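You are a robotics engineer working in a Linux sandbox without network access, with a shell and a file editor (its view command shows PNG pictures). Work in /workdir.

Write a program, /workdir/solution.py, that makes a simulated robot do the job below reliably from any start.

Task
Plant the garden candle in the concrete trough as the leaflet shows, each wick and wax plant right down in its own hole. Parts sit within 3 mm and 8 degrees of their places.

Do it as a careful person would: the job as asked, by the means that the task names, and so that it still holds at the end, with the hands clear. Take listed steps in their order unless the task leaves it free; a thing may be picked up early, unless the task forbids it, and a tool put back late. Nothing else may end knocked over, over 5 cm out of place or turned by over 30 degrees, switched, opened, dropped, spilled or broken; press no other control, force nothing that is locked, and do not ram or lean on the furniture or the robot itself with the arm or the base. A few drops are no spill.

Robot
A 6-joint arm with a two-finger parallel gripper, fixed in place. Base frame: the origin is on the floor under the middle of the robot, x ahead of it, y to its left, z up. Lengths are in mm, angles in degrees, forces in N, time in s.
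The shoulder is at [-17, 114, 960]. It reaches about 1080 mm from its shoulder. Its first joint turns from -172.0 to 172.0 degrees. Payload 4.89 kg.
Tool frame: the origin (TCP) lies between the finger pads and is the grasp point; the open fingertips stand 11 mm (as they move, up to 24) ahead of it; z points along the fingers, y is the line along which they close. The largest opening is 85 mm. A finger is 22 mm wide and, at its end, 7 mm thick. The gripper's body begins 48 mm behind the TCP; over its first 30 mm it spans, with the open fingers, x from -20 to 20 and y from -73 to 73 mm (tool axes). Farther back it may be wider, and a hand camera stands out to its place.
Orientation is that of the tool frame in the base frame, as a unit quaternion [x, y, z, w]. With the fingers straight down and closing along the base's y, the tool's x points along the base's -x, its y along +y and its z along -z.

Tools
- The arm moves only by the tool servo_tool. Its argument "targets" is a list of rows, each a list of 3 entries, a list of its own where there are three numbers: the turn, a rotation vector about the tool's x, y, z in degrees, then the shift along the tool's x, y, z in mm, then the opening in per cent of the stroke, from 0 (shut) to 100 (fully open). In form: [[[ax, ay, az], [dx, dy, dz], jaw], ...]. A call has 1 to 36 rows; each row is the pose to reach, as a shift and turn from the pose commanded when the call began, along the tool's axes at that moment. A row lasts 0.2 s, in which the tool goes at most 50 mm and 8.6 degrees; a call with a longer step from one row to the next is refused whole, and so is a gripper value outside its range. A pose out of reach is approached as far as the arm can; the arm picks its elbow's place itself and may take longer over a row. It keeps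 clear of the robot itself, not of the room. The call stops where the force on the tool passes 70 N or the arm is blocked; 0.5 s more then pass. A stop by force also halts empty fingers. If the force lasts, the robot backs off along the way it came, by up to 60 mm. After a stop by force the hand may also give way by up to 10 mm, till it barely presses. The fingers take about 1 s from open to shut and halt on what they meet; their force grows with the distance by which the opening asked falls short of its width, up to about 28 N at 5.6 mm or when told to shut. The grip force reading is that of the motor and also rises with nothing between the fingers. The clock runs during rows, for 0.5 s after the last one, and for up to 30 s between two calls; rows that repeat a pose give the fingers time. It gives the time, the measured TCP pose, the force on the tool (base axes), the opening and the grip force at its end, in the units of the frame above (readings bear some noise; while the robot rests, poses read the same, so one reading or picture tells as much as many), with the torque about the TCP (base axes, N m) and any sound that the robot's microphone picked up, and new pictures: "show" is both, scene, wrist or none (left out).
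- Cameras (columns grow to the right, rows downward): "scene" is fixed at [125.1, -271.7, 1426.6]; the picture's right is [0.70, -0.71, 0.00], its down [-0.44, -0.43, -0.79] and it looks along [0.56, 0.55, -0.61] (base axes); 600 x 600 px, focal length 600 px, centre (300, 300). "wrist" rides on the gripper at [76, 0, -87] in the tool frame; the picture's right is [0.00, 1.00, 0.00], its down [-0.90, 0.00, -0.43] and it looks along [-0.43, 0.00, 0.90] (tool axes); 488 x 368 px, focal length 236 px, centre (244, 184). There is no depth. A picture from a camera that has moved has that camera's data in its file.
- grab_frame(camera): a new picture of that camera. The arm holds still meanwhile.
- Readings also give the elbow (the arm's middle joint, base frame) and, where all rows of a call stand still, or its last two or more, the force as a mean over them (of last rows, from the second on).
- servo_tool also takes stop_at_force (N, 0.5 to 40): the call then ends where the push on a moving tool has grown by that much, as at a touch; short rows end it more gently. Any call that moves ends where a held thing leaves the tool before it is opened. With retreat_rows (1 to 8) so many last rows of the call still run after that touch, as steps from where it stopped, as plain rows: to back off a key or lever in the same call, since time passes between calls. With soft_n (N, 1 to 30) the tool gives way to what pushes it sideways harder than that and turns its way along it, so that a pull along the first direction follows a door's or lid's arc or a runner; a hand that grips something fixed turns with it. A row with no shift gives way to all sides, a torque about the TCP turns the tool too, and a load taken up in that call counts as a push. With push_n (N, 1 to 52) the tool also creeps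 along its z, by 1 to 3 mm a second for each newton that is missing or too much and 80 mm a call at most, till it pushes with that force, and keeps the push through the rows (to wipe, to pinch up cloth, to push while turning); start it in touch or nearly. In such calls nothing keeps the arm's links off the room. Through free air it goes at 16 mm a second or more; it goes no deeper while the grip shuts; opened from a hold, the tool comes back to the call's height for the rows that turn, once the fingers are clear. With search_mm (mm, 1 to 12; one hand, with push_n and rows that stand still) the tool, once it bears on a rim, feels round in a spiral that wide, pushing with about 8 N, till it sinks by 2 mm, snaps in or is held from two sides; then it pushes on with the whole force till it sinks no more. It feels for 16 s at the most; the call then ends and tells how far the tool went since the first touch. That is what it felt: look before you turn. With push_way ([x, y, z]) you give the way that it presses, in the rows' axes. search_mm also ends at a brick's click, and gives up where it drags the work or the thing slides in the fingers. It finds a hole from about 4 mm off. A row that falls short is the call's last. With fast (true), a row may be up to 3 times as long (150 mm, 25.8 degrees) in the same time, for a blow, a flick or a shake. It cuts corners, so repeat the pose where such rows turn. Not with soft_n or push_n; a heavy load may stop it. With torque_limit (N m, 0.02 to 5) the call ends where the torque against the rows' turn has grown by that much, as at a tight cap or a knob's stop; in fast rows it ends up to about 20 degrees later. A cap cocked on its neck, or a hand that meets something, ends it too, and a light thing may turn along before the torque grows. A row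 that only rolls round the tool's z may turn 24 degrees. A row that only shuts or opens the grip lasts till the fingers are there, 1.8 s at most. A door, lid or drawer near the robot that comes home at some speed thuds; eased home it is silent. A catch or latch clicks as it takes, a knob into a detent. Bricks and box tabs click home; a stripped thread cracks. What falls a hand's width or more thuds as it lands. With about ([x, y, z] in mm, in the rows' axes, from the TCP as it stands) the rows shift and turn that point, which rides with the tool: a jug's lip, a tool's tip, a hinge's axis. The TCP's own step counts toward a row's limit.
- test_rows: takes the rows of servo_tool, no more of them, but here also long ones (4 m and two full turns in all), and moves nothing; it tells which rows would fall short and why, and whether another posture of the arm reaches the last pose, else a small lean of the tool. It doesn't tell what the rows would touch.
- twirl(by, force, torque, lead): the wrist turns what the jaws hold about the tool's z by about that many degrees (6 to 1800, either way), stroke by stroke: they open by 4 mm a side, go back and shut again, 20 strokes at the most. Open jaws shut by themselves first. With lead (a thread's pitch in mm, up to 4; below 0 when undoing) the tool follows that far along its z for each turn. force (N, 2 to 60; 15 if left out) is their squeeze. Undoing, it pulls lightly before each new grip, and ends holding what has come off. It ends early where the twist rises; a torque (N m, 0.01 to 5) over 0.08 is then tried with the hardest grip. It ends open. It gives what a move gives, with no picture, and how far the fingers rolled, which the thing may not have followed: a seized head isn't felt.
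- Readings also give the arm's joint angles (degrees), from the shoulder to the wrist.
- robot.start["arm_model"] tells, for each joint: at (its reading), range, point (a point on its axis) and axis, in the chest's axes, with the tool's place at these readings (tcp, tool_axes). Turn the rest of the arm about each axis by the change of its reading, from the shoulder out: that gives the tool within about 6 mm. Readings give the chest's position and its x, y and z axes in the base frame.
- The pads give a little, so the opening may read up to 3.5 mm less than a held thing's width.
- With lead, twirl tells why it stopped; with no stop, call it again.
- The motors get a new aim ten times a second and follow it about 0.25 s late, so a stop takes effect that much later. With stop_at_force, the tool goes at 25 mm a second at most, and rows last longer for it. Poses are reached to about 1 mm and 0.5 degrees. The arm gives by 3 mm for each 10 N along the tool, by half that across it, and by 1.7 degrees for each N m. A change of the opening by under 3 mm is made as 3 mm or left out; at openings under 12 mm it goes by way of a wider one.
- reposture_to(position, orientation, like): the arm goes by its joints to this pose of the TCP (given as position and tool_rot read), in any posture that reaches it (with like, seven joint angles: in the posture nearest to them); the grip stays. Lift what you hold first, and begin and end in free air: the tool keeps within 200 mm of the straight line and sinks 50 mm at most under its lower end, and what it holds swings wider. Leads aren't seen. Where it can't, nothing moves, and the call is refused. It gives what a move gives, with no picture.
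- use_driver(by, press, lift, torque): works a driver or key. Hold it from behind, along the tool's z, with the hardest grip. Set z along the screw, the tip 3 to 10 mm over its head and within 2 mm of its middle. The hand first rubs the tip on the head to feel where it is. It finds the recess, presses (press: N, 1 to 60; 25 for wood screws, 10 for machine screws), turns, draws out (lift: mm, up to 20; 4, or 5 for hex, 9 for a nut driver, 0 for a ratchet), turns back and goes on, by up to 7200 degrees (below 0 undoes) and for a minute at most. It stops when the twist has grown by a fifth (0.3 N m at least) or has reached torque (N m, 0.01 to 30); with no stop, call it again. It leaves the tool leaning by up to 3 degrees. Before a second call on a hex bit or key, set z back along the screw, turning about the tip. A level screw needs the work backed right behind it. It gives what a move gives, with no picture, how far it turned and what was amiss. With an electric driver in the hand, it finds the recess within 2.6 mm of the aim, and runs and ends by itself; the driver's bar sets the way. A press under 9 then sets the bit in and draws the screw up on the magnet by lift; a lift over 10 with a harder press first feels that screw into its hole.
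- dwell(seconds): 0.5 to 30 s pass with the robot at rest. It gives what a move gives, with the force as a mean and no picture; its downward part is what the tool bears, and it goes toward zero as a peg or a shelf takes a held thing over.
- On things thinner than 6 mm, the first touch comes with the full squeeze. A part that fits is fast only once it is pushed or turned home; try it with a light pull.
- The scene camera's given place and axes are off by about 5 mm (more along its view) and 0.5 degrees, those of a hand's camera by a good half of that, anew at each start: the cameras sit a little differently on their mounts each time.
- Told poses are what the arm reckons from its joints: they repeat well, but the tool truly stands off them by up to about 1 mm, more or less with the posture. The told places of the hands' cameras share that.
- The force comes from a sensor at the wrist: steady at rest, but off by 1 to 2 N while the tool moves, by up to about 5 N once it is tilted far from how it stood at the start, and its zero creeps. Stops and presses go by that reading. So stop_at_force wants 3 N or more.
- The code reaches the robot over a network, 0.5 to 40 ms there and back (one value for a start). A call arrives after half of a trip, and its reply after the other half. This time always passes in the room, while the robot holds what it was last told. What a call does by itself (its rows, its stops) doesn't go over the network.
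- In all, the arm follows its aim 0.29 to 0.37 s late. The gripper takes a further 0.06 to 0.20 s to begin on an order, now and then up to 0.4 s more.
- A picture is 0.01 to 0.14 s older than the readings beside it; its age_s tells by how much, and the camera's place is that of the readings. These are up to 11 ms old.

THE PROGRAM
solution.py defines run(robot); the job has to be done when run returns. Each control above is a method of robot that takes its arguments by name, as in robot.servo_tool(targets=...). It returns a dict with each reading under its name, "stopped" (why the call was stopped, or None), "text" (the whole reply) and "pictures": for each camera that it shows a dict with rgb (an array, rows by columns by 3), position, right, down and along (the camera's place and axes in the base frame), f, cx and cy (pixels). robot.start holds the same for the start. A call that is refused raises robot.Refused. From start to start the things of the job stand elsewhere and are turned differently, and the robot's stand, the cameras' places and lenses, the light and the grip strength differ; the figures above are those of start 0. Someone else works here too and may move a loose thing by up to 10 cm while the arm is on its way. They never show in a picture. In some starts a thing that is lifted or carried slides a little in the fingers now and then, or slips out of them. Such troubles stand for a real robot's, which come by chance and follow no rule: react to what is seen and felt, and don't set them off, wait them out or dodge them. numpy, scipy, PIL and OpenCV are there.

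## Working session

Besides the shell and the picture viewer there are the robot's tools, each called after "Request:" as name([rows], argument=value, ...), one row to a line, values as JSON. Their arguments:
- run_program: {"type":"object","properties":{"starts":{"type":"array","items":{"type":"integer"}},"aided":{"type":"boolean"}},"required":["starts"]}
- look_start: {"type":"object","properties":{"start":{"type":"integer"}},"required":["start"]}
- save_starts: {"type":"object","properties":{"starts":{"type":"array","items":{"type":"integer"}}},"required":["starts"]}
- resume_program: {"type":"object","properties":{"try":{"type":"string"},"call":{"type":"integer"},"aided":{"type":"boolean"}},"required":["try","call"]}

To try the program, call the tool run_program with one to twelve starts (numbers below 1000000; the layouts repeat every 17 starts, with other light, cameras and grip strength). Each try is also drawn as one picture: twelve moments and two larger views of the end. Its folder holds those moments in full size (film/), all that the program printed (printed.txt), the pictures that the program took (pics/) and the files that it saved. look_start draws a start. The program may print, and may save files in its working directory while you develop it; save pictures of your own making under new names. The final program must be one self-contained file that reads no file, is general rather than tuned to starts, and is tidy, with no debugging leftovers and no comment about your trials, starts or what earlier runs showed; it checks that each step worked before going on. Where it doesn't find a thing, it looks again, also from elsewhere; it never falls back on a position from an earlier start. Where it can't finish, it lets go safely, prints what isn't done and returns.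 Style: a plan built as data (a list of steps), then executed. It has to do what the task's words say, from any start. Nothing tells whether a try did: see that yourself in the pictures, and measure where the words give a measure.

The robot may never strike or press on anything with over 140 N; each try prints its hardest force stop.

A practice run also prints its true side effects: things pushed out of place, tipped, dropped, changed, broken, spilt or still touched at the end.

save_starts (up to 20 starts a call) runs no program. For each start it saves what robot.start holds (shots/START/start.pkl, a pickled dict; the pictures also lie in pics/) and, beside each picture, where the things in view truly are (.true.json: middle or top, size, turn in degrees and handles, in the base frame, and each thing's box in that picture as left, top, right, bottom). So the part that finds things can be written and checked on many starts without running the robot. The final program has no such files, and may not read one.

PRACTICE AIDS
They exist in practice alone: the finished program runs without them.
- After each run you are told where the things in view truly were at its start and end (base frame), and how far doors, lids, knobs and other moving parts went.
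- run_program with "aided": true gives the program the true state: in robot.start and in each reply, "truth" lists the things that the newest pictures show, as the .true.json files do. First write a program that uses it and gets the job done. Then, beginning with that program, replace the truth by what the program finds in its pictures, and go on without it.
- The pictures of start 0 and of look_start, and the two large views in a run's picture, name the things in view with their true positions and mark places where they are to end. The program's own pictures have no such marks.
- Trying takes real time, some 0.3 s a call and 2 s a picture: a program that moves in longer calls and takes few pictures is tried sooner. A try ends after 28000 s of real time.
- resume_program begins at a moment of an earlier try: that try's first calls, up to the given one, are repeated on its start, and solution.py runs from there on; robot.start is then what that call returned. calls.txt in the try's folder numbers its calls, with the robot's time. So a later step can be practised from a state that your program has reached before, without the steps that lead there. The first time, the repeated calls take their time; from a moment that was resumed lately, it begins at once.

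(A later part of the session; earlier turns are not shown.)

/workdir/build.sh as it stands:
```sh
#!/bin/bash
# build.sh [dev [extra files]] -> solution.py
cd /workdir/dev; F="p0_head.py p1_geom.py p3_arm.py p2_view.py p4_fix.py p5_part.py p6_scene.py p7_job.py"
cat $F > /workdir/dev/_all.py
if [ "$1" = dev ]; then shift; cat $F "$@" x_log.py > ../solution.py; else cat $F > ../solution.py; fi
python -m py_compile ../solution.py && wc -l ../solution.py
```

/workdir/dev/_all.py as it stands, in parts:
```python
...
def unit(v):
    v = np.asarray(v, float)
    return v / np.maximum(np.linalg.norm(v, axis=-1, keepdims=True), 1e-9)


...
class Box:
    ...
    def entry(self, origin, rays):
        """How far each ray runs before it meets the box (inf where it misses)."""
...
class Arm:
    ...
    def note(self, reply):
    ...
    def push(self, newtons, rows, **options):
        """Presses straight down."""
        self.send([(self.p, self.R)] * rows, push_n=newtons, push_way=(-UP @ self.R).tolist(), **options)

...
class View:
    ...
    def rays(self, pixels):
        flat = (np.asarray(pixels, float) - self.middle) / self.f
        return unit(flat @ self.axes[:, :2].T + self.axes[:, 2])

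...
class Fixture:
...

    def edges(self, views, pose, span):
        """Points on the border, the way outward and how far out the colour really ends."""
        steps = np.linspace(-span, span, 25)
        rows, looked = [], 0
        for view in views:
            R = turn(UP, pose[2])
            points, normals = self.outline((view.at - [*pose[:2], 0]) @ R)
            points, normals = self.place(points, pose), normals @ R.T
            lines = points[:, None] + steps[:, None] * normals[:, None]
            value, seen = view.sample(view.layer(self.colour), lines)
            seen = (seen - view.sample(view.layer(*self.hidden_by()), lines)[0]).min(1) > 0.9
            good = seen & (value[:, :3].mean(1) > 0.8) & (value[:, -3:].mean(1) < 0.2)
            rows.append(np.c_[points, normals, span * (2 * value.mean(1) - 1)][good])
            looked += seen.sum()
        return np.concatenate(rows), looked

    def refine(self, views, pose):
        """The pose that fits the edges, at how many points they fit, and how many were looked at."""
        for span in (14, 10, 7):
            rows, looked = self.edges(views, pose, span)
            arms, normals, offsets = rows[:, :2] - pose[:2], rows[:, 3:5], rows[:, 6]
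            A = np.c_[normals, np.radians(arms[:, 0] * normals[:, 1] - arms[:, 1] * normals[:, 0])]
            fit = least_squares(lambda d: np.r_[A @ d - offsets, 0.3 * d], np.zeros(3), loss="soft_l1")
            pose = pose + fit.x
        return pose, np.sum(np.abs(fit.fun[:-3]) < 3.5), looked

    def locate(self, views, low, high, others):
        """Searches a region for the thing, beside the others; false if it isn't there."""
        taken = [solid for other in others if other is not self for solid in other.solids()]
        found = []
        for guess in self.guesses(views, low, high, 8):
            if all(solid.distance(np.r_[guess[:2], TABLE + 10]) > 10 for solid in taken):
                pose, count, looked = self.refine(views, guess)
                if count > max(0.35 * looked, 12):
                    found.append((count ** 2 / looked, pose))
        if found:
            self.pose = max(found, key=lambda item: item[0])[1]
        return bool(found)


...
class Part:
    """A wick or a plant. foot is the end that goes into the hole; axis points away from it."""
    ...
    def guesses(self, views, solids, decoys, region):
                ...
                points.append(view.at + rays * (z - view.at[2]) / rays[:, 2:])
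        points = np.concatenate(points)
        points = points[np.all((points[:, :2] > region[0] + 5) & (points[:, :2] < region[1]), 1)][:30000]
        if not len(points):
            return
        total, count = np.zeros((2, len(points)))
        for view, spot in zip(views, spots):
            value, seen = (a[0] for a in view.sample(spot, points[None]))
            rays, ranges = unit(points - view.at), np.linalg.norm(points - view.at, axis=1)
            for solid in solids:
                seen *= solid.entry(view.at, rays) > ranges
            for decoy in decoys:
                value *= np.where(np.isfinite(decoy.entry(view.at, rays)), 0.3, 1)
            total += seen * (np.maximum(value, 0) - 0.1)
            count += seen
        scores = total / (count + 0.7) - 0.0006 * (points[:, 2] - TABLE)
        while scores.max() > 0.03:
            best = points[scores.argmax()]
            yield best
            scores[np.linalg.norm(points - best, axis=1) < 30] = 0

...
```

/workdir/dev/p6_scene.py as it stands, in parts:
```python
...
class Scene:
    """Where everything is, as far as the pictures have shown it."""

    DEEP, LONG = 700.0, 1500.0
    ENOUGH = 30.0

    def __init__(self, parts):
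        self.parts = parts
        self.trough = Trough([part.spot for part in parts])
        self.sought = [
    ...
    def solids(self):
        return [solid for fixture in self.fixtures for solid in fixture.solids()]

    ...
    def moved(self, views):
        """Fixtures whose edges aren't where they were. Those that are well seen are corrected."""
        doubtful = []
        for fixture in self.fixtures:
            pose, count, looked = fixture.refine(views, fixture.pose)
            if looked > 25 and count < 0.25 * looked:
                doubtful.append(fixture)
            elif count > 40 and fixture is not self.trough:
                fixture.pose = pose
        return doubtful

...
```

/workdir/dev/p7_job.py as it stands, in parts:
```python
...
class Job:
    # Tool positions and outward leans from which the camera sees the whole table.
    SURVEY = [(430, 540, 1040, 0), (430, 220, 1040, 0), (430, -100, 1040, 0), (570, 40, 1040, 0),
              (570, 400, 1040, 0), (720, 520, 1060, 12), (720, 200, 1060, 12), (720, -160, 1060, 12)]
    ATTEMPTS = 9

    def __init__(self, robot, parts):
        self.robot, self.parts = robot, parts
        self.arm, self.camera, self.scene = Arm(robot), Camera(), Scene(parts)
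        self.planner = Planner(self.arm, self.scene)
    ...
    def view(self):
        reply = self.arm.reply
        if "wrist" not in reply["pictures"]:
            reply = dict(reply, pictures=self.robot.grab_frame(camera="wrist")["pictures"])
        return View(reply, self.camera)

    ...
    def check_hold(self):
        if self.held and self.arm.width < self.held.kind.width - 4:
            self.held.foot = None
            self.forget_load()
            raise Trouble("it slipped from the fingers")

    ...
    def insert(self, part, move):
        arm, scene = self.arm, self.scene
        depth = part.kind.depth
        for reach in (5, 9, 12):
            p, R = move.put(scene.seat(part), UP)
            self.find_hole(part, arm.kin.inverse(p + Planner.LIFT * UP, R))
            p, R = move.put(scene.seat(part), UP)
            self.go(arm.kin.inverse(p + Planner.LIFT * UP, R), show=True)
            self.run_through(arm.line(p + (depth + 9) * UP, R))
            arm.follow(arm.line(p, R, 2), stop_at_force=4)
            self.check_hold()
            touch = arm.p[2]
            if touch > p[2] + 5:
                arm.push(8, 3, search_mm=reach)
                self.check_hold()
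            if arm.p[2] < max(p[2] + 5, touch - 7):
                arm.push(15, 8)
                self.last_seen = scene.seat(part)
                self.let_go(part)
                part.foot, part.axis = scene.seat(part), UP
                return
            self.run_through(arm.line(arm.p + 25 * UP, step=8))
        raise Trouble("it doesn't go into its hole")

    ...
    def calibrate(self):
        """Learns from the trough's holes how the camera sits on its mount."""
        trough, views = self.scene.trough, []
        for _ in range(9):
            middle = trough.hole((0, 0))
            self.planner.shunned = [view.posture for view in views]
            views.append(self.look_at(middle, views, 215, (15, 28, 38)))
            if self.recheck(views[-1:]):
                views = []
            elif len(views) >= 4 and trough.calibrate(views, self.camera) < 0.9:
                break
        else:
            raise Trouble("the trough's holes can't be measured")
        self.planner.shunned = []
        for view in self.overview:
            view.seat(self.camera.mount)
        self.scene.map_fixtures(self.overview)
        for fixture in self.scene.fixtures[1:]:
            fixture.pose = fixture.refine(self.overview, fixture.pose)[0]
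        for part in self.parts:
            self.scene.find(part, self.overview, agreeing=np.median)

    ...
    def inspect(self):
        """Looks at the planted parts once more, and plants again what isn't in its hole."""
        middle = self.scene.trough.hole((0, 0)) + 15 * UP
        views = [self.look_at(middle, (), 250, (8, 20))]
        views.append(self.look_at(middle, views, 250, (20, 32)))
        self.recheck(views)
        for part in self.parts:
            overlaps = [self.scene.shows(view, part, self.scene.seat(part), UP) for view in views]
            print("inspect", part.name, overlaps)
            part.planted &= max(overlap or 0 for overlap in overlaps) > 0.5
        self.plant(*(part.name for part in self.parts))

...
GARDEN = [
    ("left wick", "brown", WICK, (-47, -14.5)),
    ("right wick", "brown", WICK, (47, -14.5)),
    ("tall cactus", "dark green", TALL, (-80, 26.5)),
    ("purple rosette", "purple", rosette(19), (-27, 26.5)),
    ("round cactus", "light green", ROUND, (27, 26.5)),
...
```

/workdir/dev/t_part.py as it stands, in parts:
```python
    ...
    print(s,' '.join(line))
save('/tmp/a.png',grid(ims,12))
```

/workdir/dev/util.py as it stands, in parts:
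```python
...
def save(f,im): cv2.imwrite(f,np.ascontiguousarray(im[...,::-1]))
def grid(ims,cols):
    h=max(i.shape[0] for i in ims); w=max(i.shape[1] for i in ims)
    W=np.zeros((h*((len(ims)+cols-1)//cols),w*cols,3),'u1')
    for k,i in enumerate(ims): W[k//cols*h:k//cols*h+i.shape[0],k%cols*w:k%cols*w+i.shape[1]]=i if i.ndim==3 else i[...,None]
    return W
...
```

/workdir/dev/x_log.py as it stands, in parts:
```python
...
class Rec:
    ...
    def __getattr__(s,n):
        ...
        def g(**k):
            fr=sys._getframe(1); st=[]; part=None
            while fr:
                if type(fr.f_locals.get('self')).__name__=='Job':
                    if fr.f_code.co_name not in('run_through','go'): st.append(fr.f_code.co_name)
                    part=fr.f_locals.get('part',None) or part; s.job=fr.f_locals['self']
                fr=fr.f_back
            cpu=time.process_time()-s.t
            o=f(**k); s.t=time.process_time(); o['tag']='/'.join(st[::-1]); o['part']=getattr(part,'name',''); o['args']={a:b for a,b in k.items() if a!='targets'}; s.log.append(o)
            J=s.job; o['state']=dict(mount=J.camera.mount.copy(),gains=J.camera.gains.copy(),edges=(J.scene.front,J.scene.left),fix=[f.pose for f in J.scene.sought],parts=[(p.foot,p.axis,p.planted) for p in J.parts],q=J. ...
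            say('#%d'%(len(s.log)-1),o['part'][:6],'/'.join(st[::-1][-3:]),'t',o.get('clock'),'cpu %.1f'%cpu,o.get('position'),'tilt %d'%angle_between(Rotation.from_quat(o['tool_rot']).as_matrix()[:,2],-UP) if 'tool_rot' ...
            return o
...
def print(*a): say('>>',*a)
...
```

Request:
run_program(starts=[5,13], aided=true)

```text
start 5: the program ran to its end; ended at 536 s after 211 calls; force stops 0; side effects: none; picture: runs/009_start5/film.png
truly, at the start (base frame, mm): concrete candle trough middle [713.0, 207.0, 763.0], turned -79.0 degrees; tall wax cactus middle [790.0, 28.0, 775.0], turned 53.0 degrees; purple wax rosette middle [533.0, 184.0, 759.0], turned -36.0 degrees; round wax cactus middle [524.0, 313.0, 764.0], turned 25.0 degrees; orange wax rosette middle [715.0, 532.0, 759.0], turned 176.0 degrees; pink wax bloom middle [515.0, -75.0, 759.0], turned 35.0 degrees; teal wax rosette middle [525.0, 37.0, 759.0], turned 169.0 degrees; yellow wax bloom middle [636.0, 519.0, 759.0], turned 81.0 degrees; wooden tube wick middle [658.0, 444.0, 771.0], turned -90.0 degrees; wooden tube wick middle [658.0, 386.0, 771.0], turned -90.0 degrees; plant board middle [658.0, -35.0, 750.0], turned -90.0 degrees; blue taper box middle [598.0, -200.0, 753.0], turned 2.0 degrees; pink melt box middle [573.0, -285.0, 757.0], turned -4.0 degrees; garden candle leaflet middle [946.0, 120.0, 873.0], turned -89.0 degrees
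truly, at the end (base frame, mm): concrete candle trough middle [713.0, 207.0, 763.0], turned -79.0 degrees; tall wax cactus middle [724.0, 291.0, 803.0], turned 82.0 degrees; purple wax rosette middle [734.0, 238.0, 787.0], turned -35.0 degrees; round wax cactus middle [744.0, 186.0, 792.0], turned 9.0 degrees; orange wax rosette middle [755.0, 134.0, 787.0], turned 147.0 degrees; pink wax bloom middle [669.0, 293.0, 787.0], turned -100.0 degrees; teal wax rosette middle [687.0, 202.0, 787.0], turned 169.0 degrees; yellow wax bloom middle [706.0, 110.0, 787.0], turned 110.0 degrees; wooden tube wick middle [690.0, 250.0, 792.0], turned -105.0 degrees; plant board middle [658.0, 415.0, 750.0], turned -90.0 degrees; plant board middle [658.0, -35.0, 750.0], turned -90.0 degrees
truly, parts that move: brown carton left top flap turns from 90 (shut) to 0 (open) degrees: 0 at the start, 0 to 0 on the way, 0 at the end; brown carton left wall turns from 90 (shut) to 0 (open) degrees: 2 at the start, 2 to 2 on the way, 2 at the end; brown carton left bottom flap turns from 90 (shut) to 0 (open) degrees: 0 at the start, 0 to 0 on the way, 0 at the end
>> All wicks and plants are in their holes.

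start 13: the program ran to its end; ended at 670 s after 255 calls; force stops 0; side effects: none; picture: runs/009_start13/film.png
truly, at the start (base frame, mm): concrete candle trough middle [723.0, 309.0, 763.0], turned -91.0 degrees; tall wax cactus middle [844.0, 280.0, 775.0], turned 103.0 degrees; purple wax rosette middle [582.0, 134.0, 759.0], turned -144.0 degrees; round wax cactus middle [581.0, 349.0, 764.0], turned -66.0 degrees; orange wax rosette middle [566.0, 425.0, 759.0], turned -118.0 degrees; pink wax bloom middle [592.0, -56.0, 758.0], turned 86.0 degrees; teal wax rosette middle [739.0, -50.0, 760.0], turned 137.0 degrees; yellow wax bloom middle [880.0, 622.0, 759.0], turned 107.0 degrees; wooden tube wick middle [711.0, 541.0, 771.0], turned -89.0 degrees; wooden tube wick middle [711.0, 483.0, 771.0], turned -89.0 degrees; plant board middle [728.0, 57.0, 750.0], turned -102.0 degrees; blue taper box middle [648.0, -100.0, 753.0], turned 2.0 degrees; pink melt box middle [623.0, -185.0, 757.0], turned -4.0 degrees; white votive box middle [808.0, -155.0, 760.0], turned -82.0 degrees
truly, at the end (base frame, mm): concrete candle trough middle [669.0, 317.0, 763.0], turned -90.0 degrees; tall wax cactus middle [696.0, 397.0, 803.0], turned 118.0 degrees; purple wax rosette middle [696.0, 343.0, 787.0], turned -143.0 degrees; round wax cactus middle [696.0, 289.0, 792.0], turned -20.0 degrees; orange wax rosette middle [696.0, 237.0, 787.0], turned -132.0 degrees; pink wax bloom middle [643.0, 410.0, 787.0], turned 120.0 degrees; teal wax rosette middle [643.0, 316.0, 787.0], turned -45.0 degrees; yellow wax bloom middle [643.0, 223.0, 787.0], turned -163.0 degrees; wooden tube wick middle [655.0, 363.0, 792.0], turned -89.0 degrees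; wooden tube wick middle [655.0, 270.0, 792.0], turned -92.0 degrees; plant board middle [728.0, 57.0, 750.0], turned -102.0 degrees
truly, parts that move: brown carton left bottom flap turns from 90 (shut) to 0 (open) degrees: 0 at the start, 0 to 0 on the way, 0 at the end; brown carton front bottom flap turns from 90 (shut) to 0 (open) degrees: 0 at the start, 0 to 0 on the way, 0 at the end; brown carton left wall turns from 90 (shut) to 0 (open) degrees: 2 at the start, 2 to 2 on the way, 2 at the end; brown carton left top flap turns from 90 (shut) to 0 (open) degrees: 0 at the start, 0 to 0 on the way, 0 at the end; brown carton front top flap turns from 90 (shut) to 0 (open) degrees: 0 at the start, 0 to 0 on the way, 0 at the end
>> All wicks and plants are in their holes.
```

View /workdir/runs/009_start13/film.png

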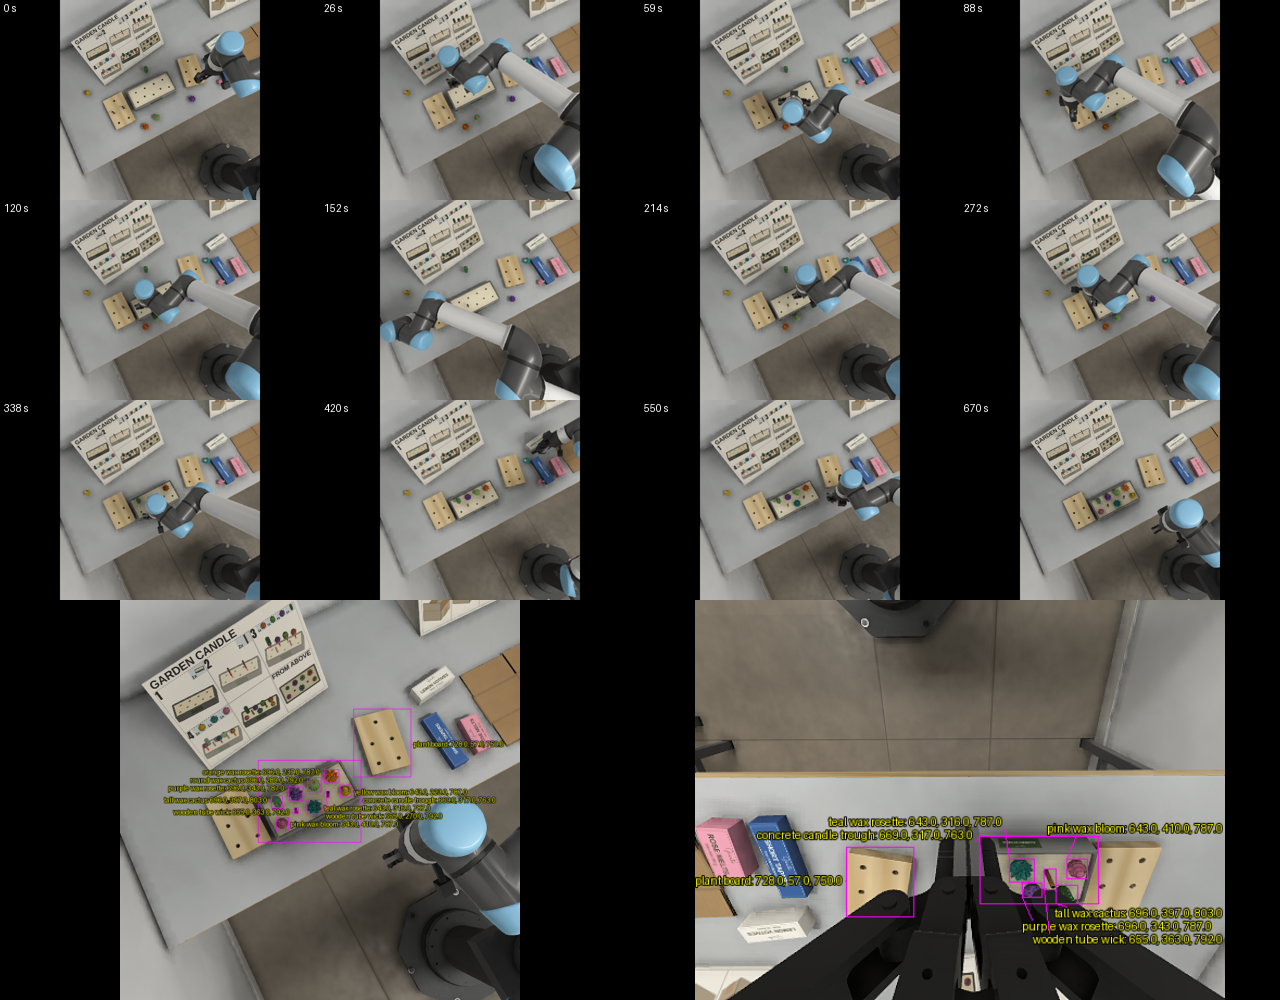

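```bash
cd /workdir; ls runs/009_start13; du -sh runs/009_start13; grep -h '>>' runs/009_start13/trace.txt | cut -c1-150; sed -n 1,62p runs/009_start13/trace.txt | cut -c1-190
```

```text
calls.txt
film
film.png
log.pkl
pics
printed.txt
solution.py
trace.txt
58M	runs/009_start13
>> move left wick [710.6 540.4 770.9] tilt 0.0 k 240 rest None
>> press height -0.5
>> move right wick [711.1 482.6 770.1] tilt 0.0 k 224 rest None
>> right wick: it doesn't stand in its hole
>> press height -0.5
>> move tall cactus [844.4 279.7 780.9] tilt 0.0 k 140 rest None
>> press height -0.1
>> move orange rosette [566.3 424.9 764.5] tilt 0.0 k 77 rest None
>> press height -0.2
>> move round cactus [580.7 349.  768. ] tilt 0.0 k 75 rest None
>> press height -0.2
>> move purple rosette [582.1 133.9 764.5] tilt 0.0 k 89 rest None
>> press height -0.2
>> move teal rosette [738.6 -53.1 755.7] tilt 136.0 k 151 rest 90.0
>> move teal rosette [825.4 195.9 760. ] tilt 89.0 k 53 rest None
>> press height -0.4
>> move pink bloom [593.  -54.2 755.3] tilt 130.0 k 24 rest 62.0
>> move pink bloom [569.4 116.7 757.4] tilt 57.0 k 99 rest None
>> press height -0.2
>> move yellow bloom [880.1 621.4 763.4] tilt 0.0 k 58 rest None
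>> press height -0.3
>> inspect left wick [np.float64(0.7721636813999465), np.float64(0.7661830287593403)]
>> inspect right wick [np.float64(0.31948737005691713), np.float64(0.8058103555895381)]
>> inspect tall cactus [np.float64(0.774297614857952), np.float64(0.7303117766070388)]
>> inspect purple rosette [np.float64(0.8518548120921824), np.float64(0.8780387289588051)]
>> inspect round cactus [np.float64(0.7435096930205158), np.float64(0.8479763699093411)]
>> inspect orange rosette [np.float64(0.8419240364884203), np.float64(0.8917322269113483)]
>> inspect pink bloom [np.float64(0.9073193391451491), np.float64(0.901879182828624)]
>> inspect teal rosette [np.float64(0.8609404629088052), np.float64(0.8897543927482868)]
>> inspect yellow bloom [np.float64(0.9130242211407816), np.float64(0.9113203878257086)]
>> All wicks and plants are in their holes.
#1  survey/sweep_table t 2.3 cpu 0.0 [430.0, -99.5, 1039.9] tilt 0 F [0.2, -0.2, -0.3] w 85.1 P  
#2  survey/sweep_table t 4.9 cpu 0.0 [429.5, 219.5, 1039.9] tilt 0 F [0.2, -0.1, -0.1] w 85.1 P  
#3  survey/sweep_table t 7.6 cpu 0.0 [430.7, 540.1, 1040.0] tilt 0 F [0.0, -0.3, 0.2] w 85.1 P  
#4  survey/sweep_table t 9.6 cpu 0.0 [569.7, 399.7, 1040.1] tilt 0 F [0.2, 0.2, 0.0] w 85.1 P  
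#5  survey/sweep_table t 12.5 cpu 0.0 [569.8, 40.4, 1039.1] tilt 0 F [-0.1, 0.3, -0.3] w 85.1 P  
#6  survey/sweep_table t 14.7 cpu 0.0 [719.8, -160.6, 1059.5] tilt 12 F [0.0, 0.5, -0.1] w 85.1 P  
#7  survey/sweep_table t 17.9 cpu 0.0 [720.4, 200.0, 1060.5] tilt 12 F [-0.3, 0.1, -0.2] w 85.1 P  
#8  survey/sweep_table t 20.5 cpu 0.0 [720.2, 520.4, 1060.7] tilt 11 F [-0.2, -0.1, 0.0] w 85.1 P  
#9  calibrate/look_at t 26.0 cpu 3.2 [746.4, 326.6, 898.7] tilt 8 F [-0.1, -0.1, 0.5] w 85.1 P  
#10  calibrate/look_at t 31.1 cpu 0.1 [749.3, 297.7, 897.3] tilt 21 F [0.0, 0.3, -1.0] w 85.1 P  
#11  calibrate/look_at t 36.0 cpu 0.1 [728.9, 324.8, 887.9] tilt 14 F [0.4, -0.4, 0.4] w 85.1   
#12  calibrate/look_at t 39.3 cpu 0.0 [722.7, 341.6, 897.4] tilt 21 F [-0.1, -0.7, 0.6] w 85.1 P  
#13  calibrate/look_at t 44.2 cpu 0.1 [679.2, 332.4, 853.2] tilt 32 F [-0.1, 0.2, 0.0] w 85.1   
#14  calibrate/look_at t 46.3 cpu 0.0 [640.3, 320.5, 868.0] tilt 40 F [-0.1, 0.4, -0.5] w 85.1 P  
#15  recheck/look_over/look_at t 48.2 cpu 0.1 [575.4, 275.0, 932.9] tilt 44 F [-0.1, 0.6, -0.6] w 85.1 P  
#16  recheck/look_over/look_at t 51.1 cpu 0.0 [674.9, 438.1, 947.1] tilt 36 F [0.3, -1.1, 1.0] w 85.1 P  
#17  calibrate/look_at t 54.2 cpu 0.3 [668.2, 340.3, 898.2] tilt 8 F [0.1, 0.1, 0.3] w 85.1 P  
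#18  calibrate/look_at t 59.3 cpu 0.1 [640.9, 327.8, 897.7] tilt 21 F [-0.4, -0.2, 0.2] w 85.1 P  
#19  calibrate/look_at t 63.1 cpu 0.1 [708.2, 308.9, 892.4] tilt 24 F [0.4, -0.1, -0.2] w 85.1 P  
#20  calibrate/look_at t 68.0 cpu 0.1 [708.3, 268.8, 881.5] tilt 31 F [-0.2, 0.2, -1.2] w 85.1   
#21  calibrate/look_at t 69.2 cpu 0.0 [708.4, 263.3, 883.1] tilt 32 F [-0.2, 0.4, -1.7] w 85.1 P  
#22 left w bring/examine/look_at t 76.5 cpu 4.8 [722.9, 562.3, 843.9] tilt 3 F [-0.5, -0.4, -0.3] w 85.1 P  
#23 left w bring/examine/look_at t 81.7 cpu 0.1 [677.8, 556.7, 847.5] tilt 40 F [0.0, -0.9, 0.7] w 85.1 P  
#24 left w bring/examine/look_at t 87.6 cpu 0.2 [687.1, 520.4, 870.6] tilt 17 F [0.0, -0.3, -0.7] w 85.1   
#25 left w bring/examine/look_at t 90.6 cpu 0.0 [722.9, 519.6, 848.0] tilt 37 F [-0.1, 0.2, -1.2] w 85.1 P  
#26 left w recheck/look_over/look_at t 95.3 cpu 0.4 [693.7, -128.3, 983.9] tilt 11 F [0.0, 0.1, -0.4] w 85.1 P  
#27 left w recheck/look_over/look_at t 99.7 cpu 0.0 [624.4, -9.6, 970.2] tilt 21 F [0.5, -0.4, 0.6] w 85.1 P  
>> move left wick [710.6 540.4 770.9] tilt 0.0 k 240 rest None
#28 left w plant/bring/pick t 106.0 cpu 2.3 [709.7, 541.6, 842.4] tilt 0 F [0.1, -0.4, -0.3] w 21.3 P  
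#29 left w plant/bring/pick t 107.0 cpu 0.1 [710.4, 539.7, 825.4] tilt 0 F [-0.3, 0.0, 0.4] w 21.3   
#30 left w plant/bring/pick t 109.0 cpu 0.0 [710.7, 540.6, 794.8] tilt 0 F [0.1, -0.3, 0.3] w 21.3   
#31 left w plant/bring/pick t 110.4 cpu 0.0 [710.6, 540.7, 794.8] tilt 0 F [0.1, -0.4, 0.3] w 8.0 P  
#32 left w plant/bring/pick t 111.9 cpu 0.0 [710.3, 540.7, 829.8] tilt 0 F [-0.2, 0.0, -0.4] w 8.0   
#33 left w insert/find_hole/look_at t 114.3 cpu 0.0 [670.2, 364.5, 878.2] tilt 3 F [-0.1, 0.3, -0.1] w 8.0 P  
#34 left w plant/bring/insert t 115.7 cpu 0.1 [653.5, 364.0, 851.9] tilt 0 F [0.0, -0.3, 0.2] w 8.0 P  
#35 left w plant/bring/insert t 116.6 cpu 0.0 [653.6, 364.3, 840.5] tilt 0 F [0.0, -0.3, 0.4] w 8.0   
#36 left w plant/bring/insert t 119.8 cpu 0.0 [653.8, 363.8, 816.3] tilt 0 F [0.6, 2.5, 1.2] w 8.0   
#37 left w plant/bring/insert t 122.0 cpu 0.0 [654.8, 363.9, 814.3] tilt 0 F [-1.6, 1.9, 13.9] w 8.0   
#38 left w bring/insert/let_go t 124.5 cpu 0.0 [654.7, 363.9, 814.4] tilt 0 F [-0.2, 0.0, 0.0] w 15.6   
#39 left w bring/insert/let_go t 126.2 cpu 0.0 [653.2, 363.2, 852.9] tilt 0 F [-0.1, -0.4, -0.2] w 15.6   
#40 left w plant/bring/press_home t 127.7 cpu 0.0 [653.7, 364.1, 896.9] tilt 0 F [0.2, 0.1, -0.7] w 0.0 P  
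#41 left w plant/bring/press_home t 128.7 cpu 0.0 [654.0, 363.4, 855.4] tilt 0 F [-0.1, 0.1, -0.2] w 0.0   
#42 left w plant/bring/press_home t 131.4 cpu 0.0 [653.6, 363.9, 841.8] tilt 0 F [0.3, -0.1, 0.5] w 0.0  stopped in row 9: the force on the tool changed by as much as was aske 
#43 left w plant/bring/press_home t 133.7 cpu 0.0 [654.6, 364.5, 841.7] tilt 0 F [-0.7, -0.3, 16.0] w 0.0   
>> press height -0.5
#44 left w plant/bring/press_home t 135.1 cpu 0.0 [652.4, 362.6, 880.0] tilt 0 F [-0.1, -0.1, -0.3] w 0.0   
#45 right  bring/examine/look_at t 137.0 cpu 0.0 [734.9, 482.9, 847.6] tilt 3 F [-0.1, -0.3, -0.1] w 0.0 P  
#46 right  bring/examine/look_at t 142.4 cpu 0.1 [721.8, 461.6, 853.8] tilt 37 F [0.0, 0.4, -1.5] w 0.0 P  
#47 right  bring/examine/look_at t 148.1 cpu 0.2 [677.0, 473.2, 870.5] tilt 18 F [0.3, -0.7, 0.7] w 0.0   
#48 right  bring/examine/look_at t 152.3 cpu 0.0 [686.4, 511.3, 842.4] tilt 40 F [0.5, -1.0, 1.2] w 0.0 P  
>> move right wick [711.1 482.6 770.1] tilt 0.0 k 224 rest None
#49 right  plant/bring/pick t 157.7 cpu 2.5 [715.3, 489.0, 839.3] tilt 7 F [0.2, -0.4, 0.2] w 20.9 P  
#50 right  plant/bring/pick t 158.6 cpu 0.1 [714.1, 487.3, 823.4] tilt 7 F [0.0, -0.5, -0.1] w 20.9   
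#51 right  plant/bring/pick t 160.4 cpu 0.0 [711.9, 483.8, 793.8] tilt 7 F [0.3, 0.0, 0.4] w 20.9   
#52 right  plant/bring/pick t 161.9 cpu 0.0 [711.9, 483.9, 794.0] tilt 7 F [0.2, -0.1, 0.6] w 8.0 P  
#53 right  plant/bring/pick t 163.3 cpu 0.0 [711.6, 483.8, 829.1] tilt 7 F [-0.1, -0.1, -0.3] w 8.0   
#54 right  insert/find_hole/look_at t 166.0 cpu 0.0 [645.2, 256.0, 877.1] tilt 3 F [-0.1, 0.2, 0.0] w 8.0 P  
#55 right  plant/bring/insert t 167.6 cpu 0.1 [654.0, 271.7, 851.5] tilt 7 F [-0.1, -0.2, 0.4] w 8.0 P  
#56 right  plant/bring/insert t 168.4 cpu 0.0 [653.6, 270.6, 840.6] tilt 7 F [-0.1, 0.2, 0.2] w 8.0   
#57 right  plant/bring/insert t 170.7 cpu 0.0 [654.6, 271.2, 827.9] tilt 7 F [-0.3, -0.1, 0.1] w 8.0  stopped in row 9: the force on the tool changed by as much as was aske 
#58 right  plant/bring/insert t 188.7 cpu 0.0 [659.1, 271.3, 812.1] tilt 7 F [-7.0, 6.4, 7.9] w 8.0   [4.5, 0.0, -2.7]
#59 right  plant/bring/insert t 191.0 cpu 0.0 [658.9, 271.2, 811.4] tilt 7 F [-8.6, 6.4, 14.3] w 7.6   
```

```bash
cd /workdir
python - <<'E'
s=open('/workdir/dev/p7_job.py').read()
s=s.replace("""            if touch > p[2] + 5:
                arm.push(8, 3, search_mm=reach)
                self.check_hold()
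            if arm.p[2] < max(p[2] + 5, touch - 7):
""","""            entered = max(p[2] + 5, touch - 7)
            for options in ({"rows": 6}, {"rows": 3, "search_mm": reach}):
                if arm.p[2] > entered:
                    arm.push(7, **options)
                    self.check_hold()
            if arm.p[2] <= entered:
""")
s=s.replace("""            print("inspect", part.name, overlaps)
""","")
open('/workdir/dev/p7_job.py','w').write(s)
s=open('/workdir/dev/p4_fix.py').read()
s=s.replace("def edges(self, views, pose, span):","def edges(self, views, pose, span, screens):")
s=s.replace("""            good = seen &""","""            rays, ranges = unit(points - view.at), np.linalg.norm(points - view.at, axis=1)
            seen &= (rays[:, 2] < -0.45) & (ranges < 650)
            for screen in screens:
                seen &= screen.entry(view.at, rays) > ranges
            good = seen &""")
s=s.replace("def refine(self, views, pose):","def refine(self, views, pose, others):")
s=s.replace("""        for span in (14, 10, 7):
            rows, looked = self.edges(views, pose, span)""","""        screens = [solid for other in others if other is not self for solid in other.solids()]
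        for span in (14, 10, 7):
            rows, looked = self.edges(views, pose, span, screens)""")
s=s.replace("self.refine(views, guess)","self.refine(views, guess, others)")
open('/workdir/dev/p4_fix.py','w').write(s)
s=open('/workdir/dev/p6_scene.py').read()
s=s.replace("fixture.refine(views, fixture.pose)","fixture.refine(views, fixture.pose, self.fixtures)")
open('/workdir/dev/p6_scene.py','w').write(s)
s=open('/workdir/dev/p7_job.py').read()
s=s.replace("fixture.refine(self.overview, fixture.pose)","fixture.refine(self.overview, fixture.pose, self.scene.fixtures)")
open('/workdir/dev/p7_job.py','w').write(s)
E
cat > dev/x_load.py <<'E'
import sys,time,glob,re,os; sys.path.insert(0,'/workdir/dev')
from util import *
exec(open('/workdir/dev/_all.py').read())
np.set_printoptions(linewidth=220,suppress=True,precision=1)
def load(d,pics=True):
    L=pickle.load(open(f'/workdir/runs/{d}/log.pkl','rb'))
    if pics:
        for o in L:
            for c in (o.get('pictures') or {}).values(): c['rgb']=cv2.imdecode(c['rgb'],1)
    return L
class Dummy:
    def __init__(s,o): s.start=o; s.Refused=KeyError
def job_at(L,i):
    J=Job(Dummy(L[0]),[Part(*r) for r in GARDEN]); st=L[i]['state']; J.arm.note(L[i]); J.arm.opening=st['opening']
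    J.camera.mount=st['mount']; J.camera.gains=st['gains']; J.scene.front,J.scene.left=st['edges']
    for f,p in zip(J.scene.sought,st['fix']): f.pose=p
    for p,(f,a,pl) in zip(J.parts,st['parts']): p.foot,p.axis,p.planted=f,a,pl
    return J
def part(J,n): return [p for p in J.parts if p.name.startswith(n)][0]
def truth(o,n): return [t for t in o.get('truth') or [] if 'size' in t and n.split()[-1 if 'wick' in n else 0] in t['name'] and 'box' not in t['name']]
def pics(L,idx,cols=3,sc=1,out='/tmp/a.png'):
    ims=[]
    for i in idx:
        im=L[i]['pictures']['wrist']['rgb'].copy(); cv2.putText(im,str(i),(3,14),0,.5,(255,0,0),1); ims.append(cv2.resize(im,None,fx=sc,fy=sc,interpolation=cv2.INTER_AREA))
    save(out,grid(ims,cols))
E
cat > dev/rep.py <<'E'
exec(open('/workdir/dev/x_load.py').read())
for d in sorted(sum([glob.glob(f'/workdir/runs/{a}*') for a in sys.argv[1:]],[]),key=lambda d:(d.split('_')[0],int(d.split('start')[1]))):
    d=os.path.basename(d)
    if not os.path.exists(f'/workdir/runs/{d}/log.pkl'): print(d,'NO LOG'); continue
    L=load(d,False); T=open(f'/workdir/runs/{d}/trace.txt').read().split('\n'); out=[]; last=0; H=[]
    for l in T:
        if l.startswith('#'): last=int(l.split()[0][1:])
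        elif l.startswith('>> press'): H.append(float(l.split()[-1]))
        elif l.startswith('>> move'):
            if 'tilt 0.0' not in l or 'None' not in l: out.append((last,re.sub(r'\[.*\] ','',l[8:]).replace('.0','').replace(' rest None','')))
        elif l and 'All wicks' not in l: out.append((last,l.strip('> ')[:170]))
    ref=None; nre=0; ns=0
    for i,o in enumerate(L[1:],1):
        F=o.get('ft_force',[0,0,0])
        if np.hypot(*F[:2])>7 or abs(F[2])>19: out.append((i,f"F{np.array(F).round()} {o['tag'].split('/')[-1]}"))
        if 'search_mm' in o['args']: out.append((i,f"search {o['part'][:6]} {o.get('the tool went since the first touch')} {o['clock']-L[i-1]['clock']:.0f}s"))
        if 'recheck' in o['tag'] and 'recheck' not in L[i-1].get('tag',''): out.append((i,'recheck'))
        if '/search' in o['tag'] and '/search' not in L[i-1].get('tag',''): out.append((i,'SEARCH '+o['part'][:6]))
        held=o['state']['opening']==0 and o.get('width',0)>5
        if not held: ref=None
        elif o.get('pictures') and truth(o,o['part']):
            R=Rot.from_quat(o['tool_rot']).as_matrix(); c=min([(np.array(t['centre'])-o['position'])@R for t in truth(o,o['part'])],key=np.linalg.norm)
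            if ref is None: ref=c
            elif np.linalg.norm(c-ref)>1.8: out.append((i,f"SLID {o['part'][:6]} {c-ref}")); ref=c
    print(d,len(L),'calls',L[-1].get('clock'),'s press',min(H+[0]),max(H+[-9]),'OK' if any('All wicks' in l for l in T) else 'FAILED','| '+'; '.join(f'#{i} {m}' for i,m in sorted(out,key=lambda x:x[0])))
E
./build.sh dev; python dev/rep.py 009; df -h /workdir | tail -1
```

```text
1556 ../solution.py
009_start5 212 calls 536.1 s press -0.2 0.2 OK | #81 recheck; #210 inspect left wick [np.float64(0.6215365562414372), np.float64(0.7019649152344396)]; #210 inspect right wick [np.float64(0.5534458102131569), np.float64(0.6348783339572192)]; #210 inspect tall cactus [np.float64(0.766630430489521), np.float64(0.7316320341549918)]; #210 inspect purple rosette [np.float64(0.8983917435029107), np.float64(0.8949401289194825)]; #210 inspect round cactus [np.float64(0.7518503407994512), np.float64(0.7735197732262935)]; #210 inspect orange rosette [np.float64(0.8973705018287708), np.float64(0.8648426377056757)]; #210 inspect pink bloom [np.float64(0.9262518061430578), np.float64(0.8813715449126992)]; #210 inspect teal rosette [np.float64(0.8545744444471166), np.float64(0.844679507682407)]; #210 inspect yellow bloom [np.float64(0.9294166252242583), np.float64(0.9301003282443692)]
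009_start13 256 calls 670.0 s press -0.5 -0.1 OK | #15 recheck; #26 recheck; #58 F[-7.  6.  8.] insert; #58 search right  [4.5, 0.0, -2.7] 18s; #59 F[-9.  6. 14.] insert; #62 right wick: it doesn't stand in its hole; #160 recheck; #161 teal rosette tilt 136 k 151 rest 90; #175 teal rosette tilt 89 k 53; #196 pink bloom tilt 130 k 24 rest 62; #210 pink bloom tilt 57 k 99; #222 search pink b [-1.2, 0.9, 0.0] 8s; #254 inspect left wick [np.float64(0.7721636813999465), np.float64(0.7661830287593403)]; #254 inspect right wick [np.float64(0.31948737005691713), np.float64(0.8058103555895381)]; #254 inspect tall cactus [np.float64(0.774297614857952), np.float64(0.7303117766070388)]; #254 inspect purple rosette [np.float64(0.8518548120921824), np.float64(0.8780387289588051)]; #254 inspect round cactus [np.float64(0.7435096930205158), np.float64(0.8479763699093411)]; #254 inspect orange rosette [np.float64(0.8419240364884203), np.float64(0.8917322269113483)]; #254 inspect pink bloom [np.float64(0.9073193391451491), np.float64(0.901879182828624)]; #254 inspect teal rosette [np.float64(0.8609404629088052), np.float64(0.8897543927482868)]; #254 inspect yellow bloom [np.float64(0.9130242211407816), np.float64(0.9113203878257086)]
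/dev/vda        252G  2.0G   80G   3% /
```

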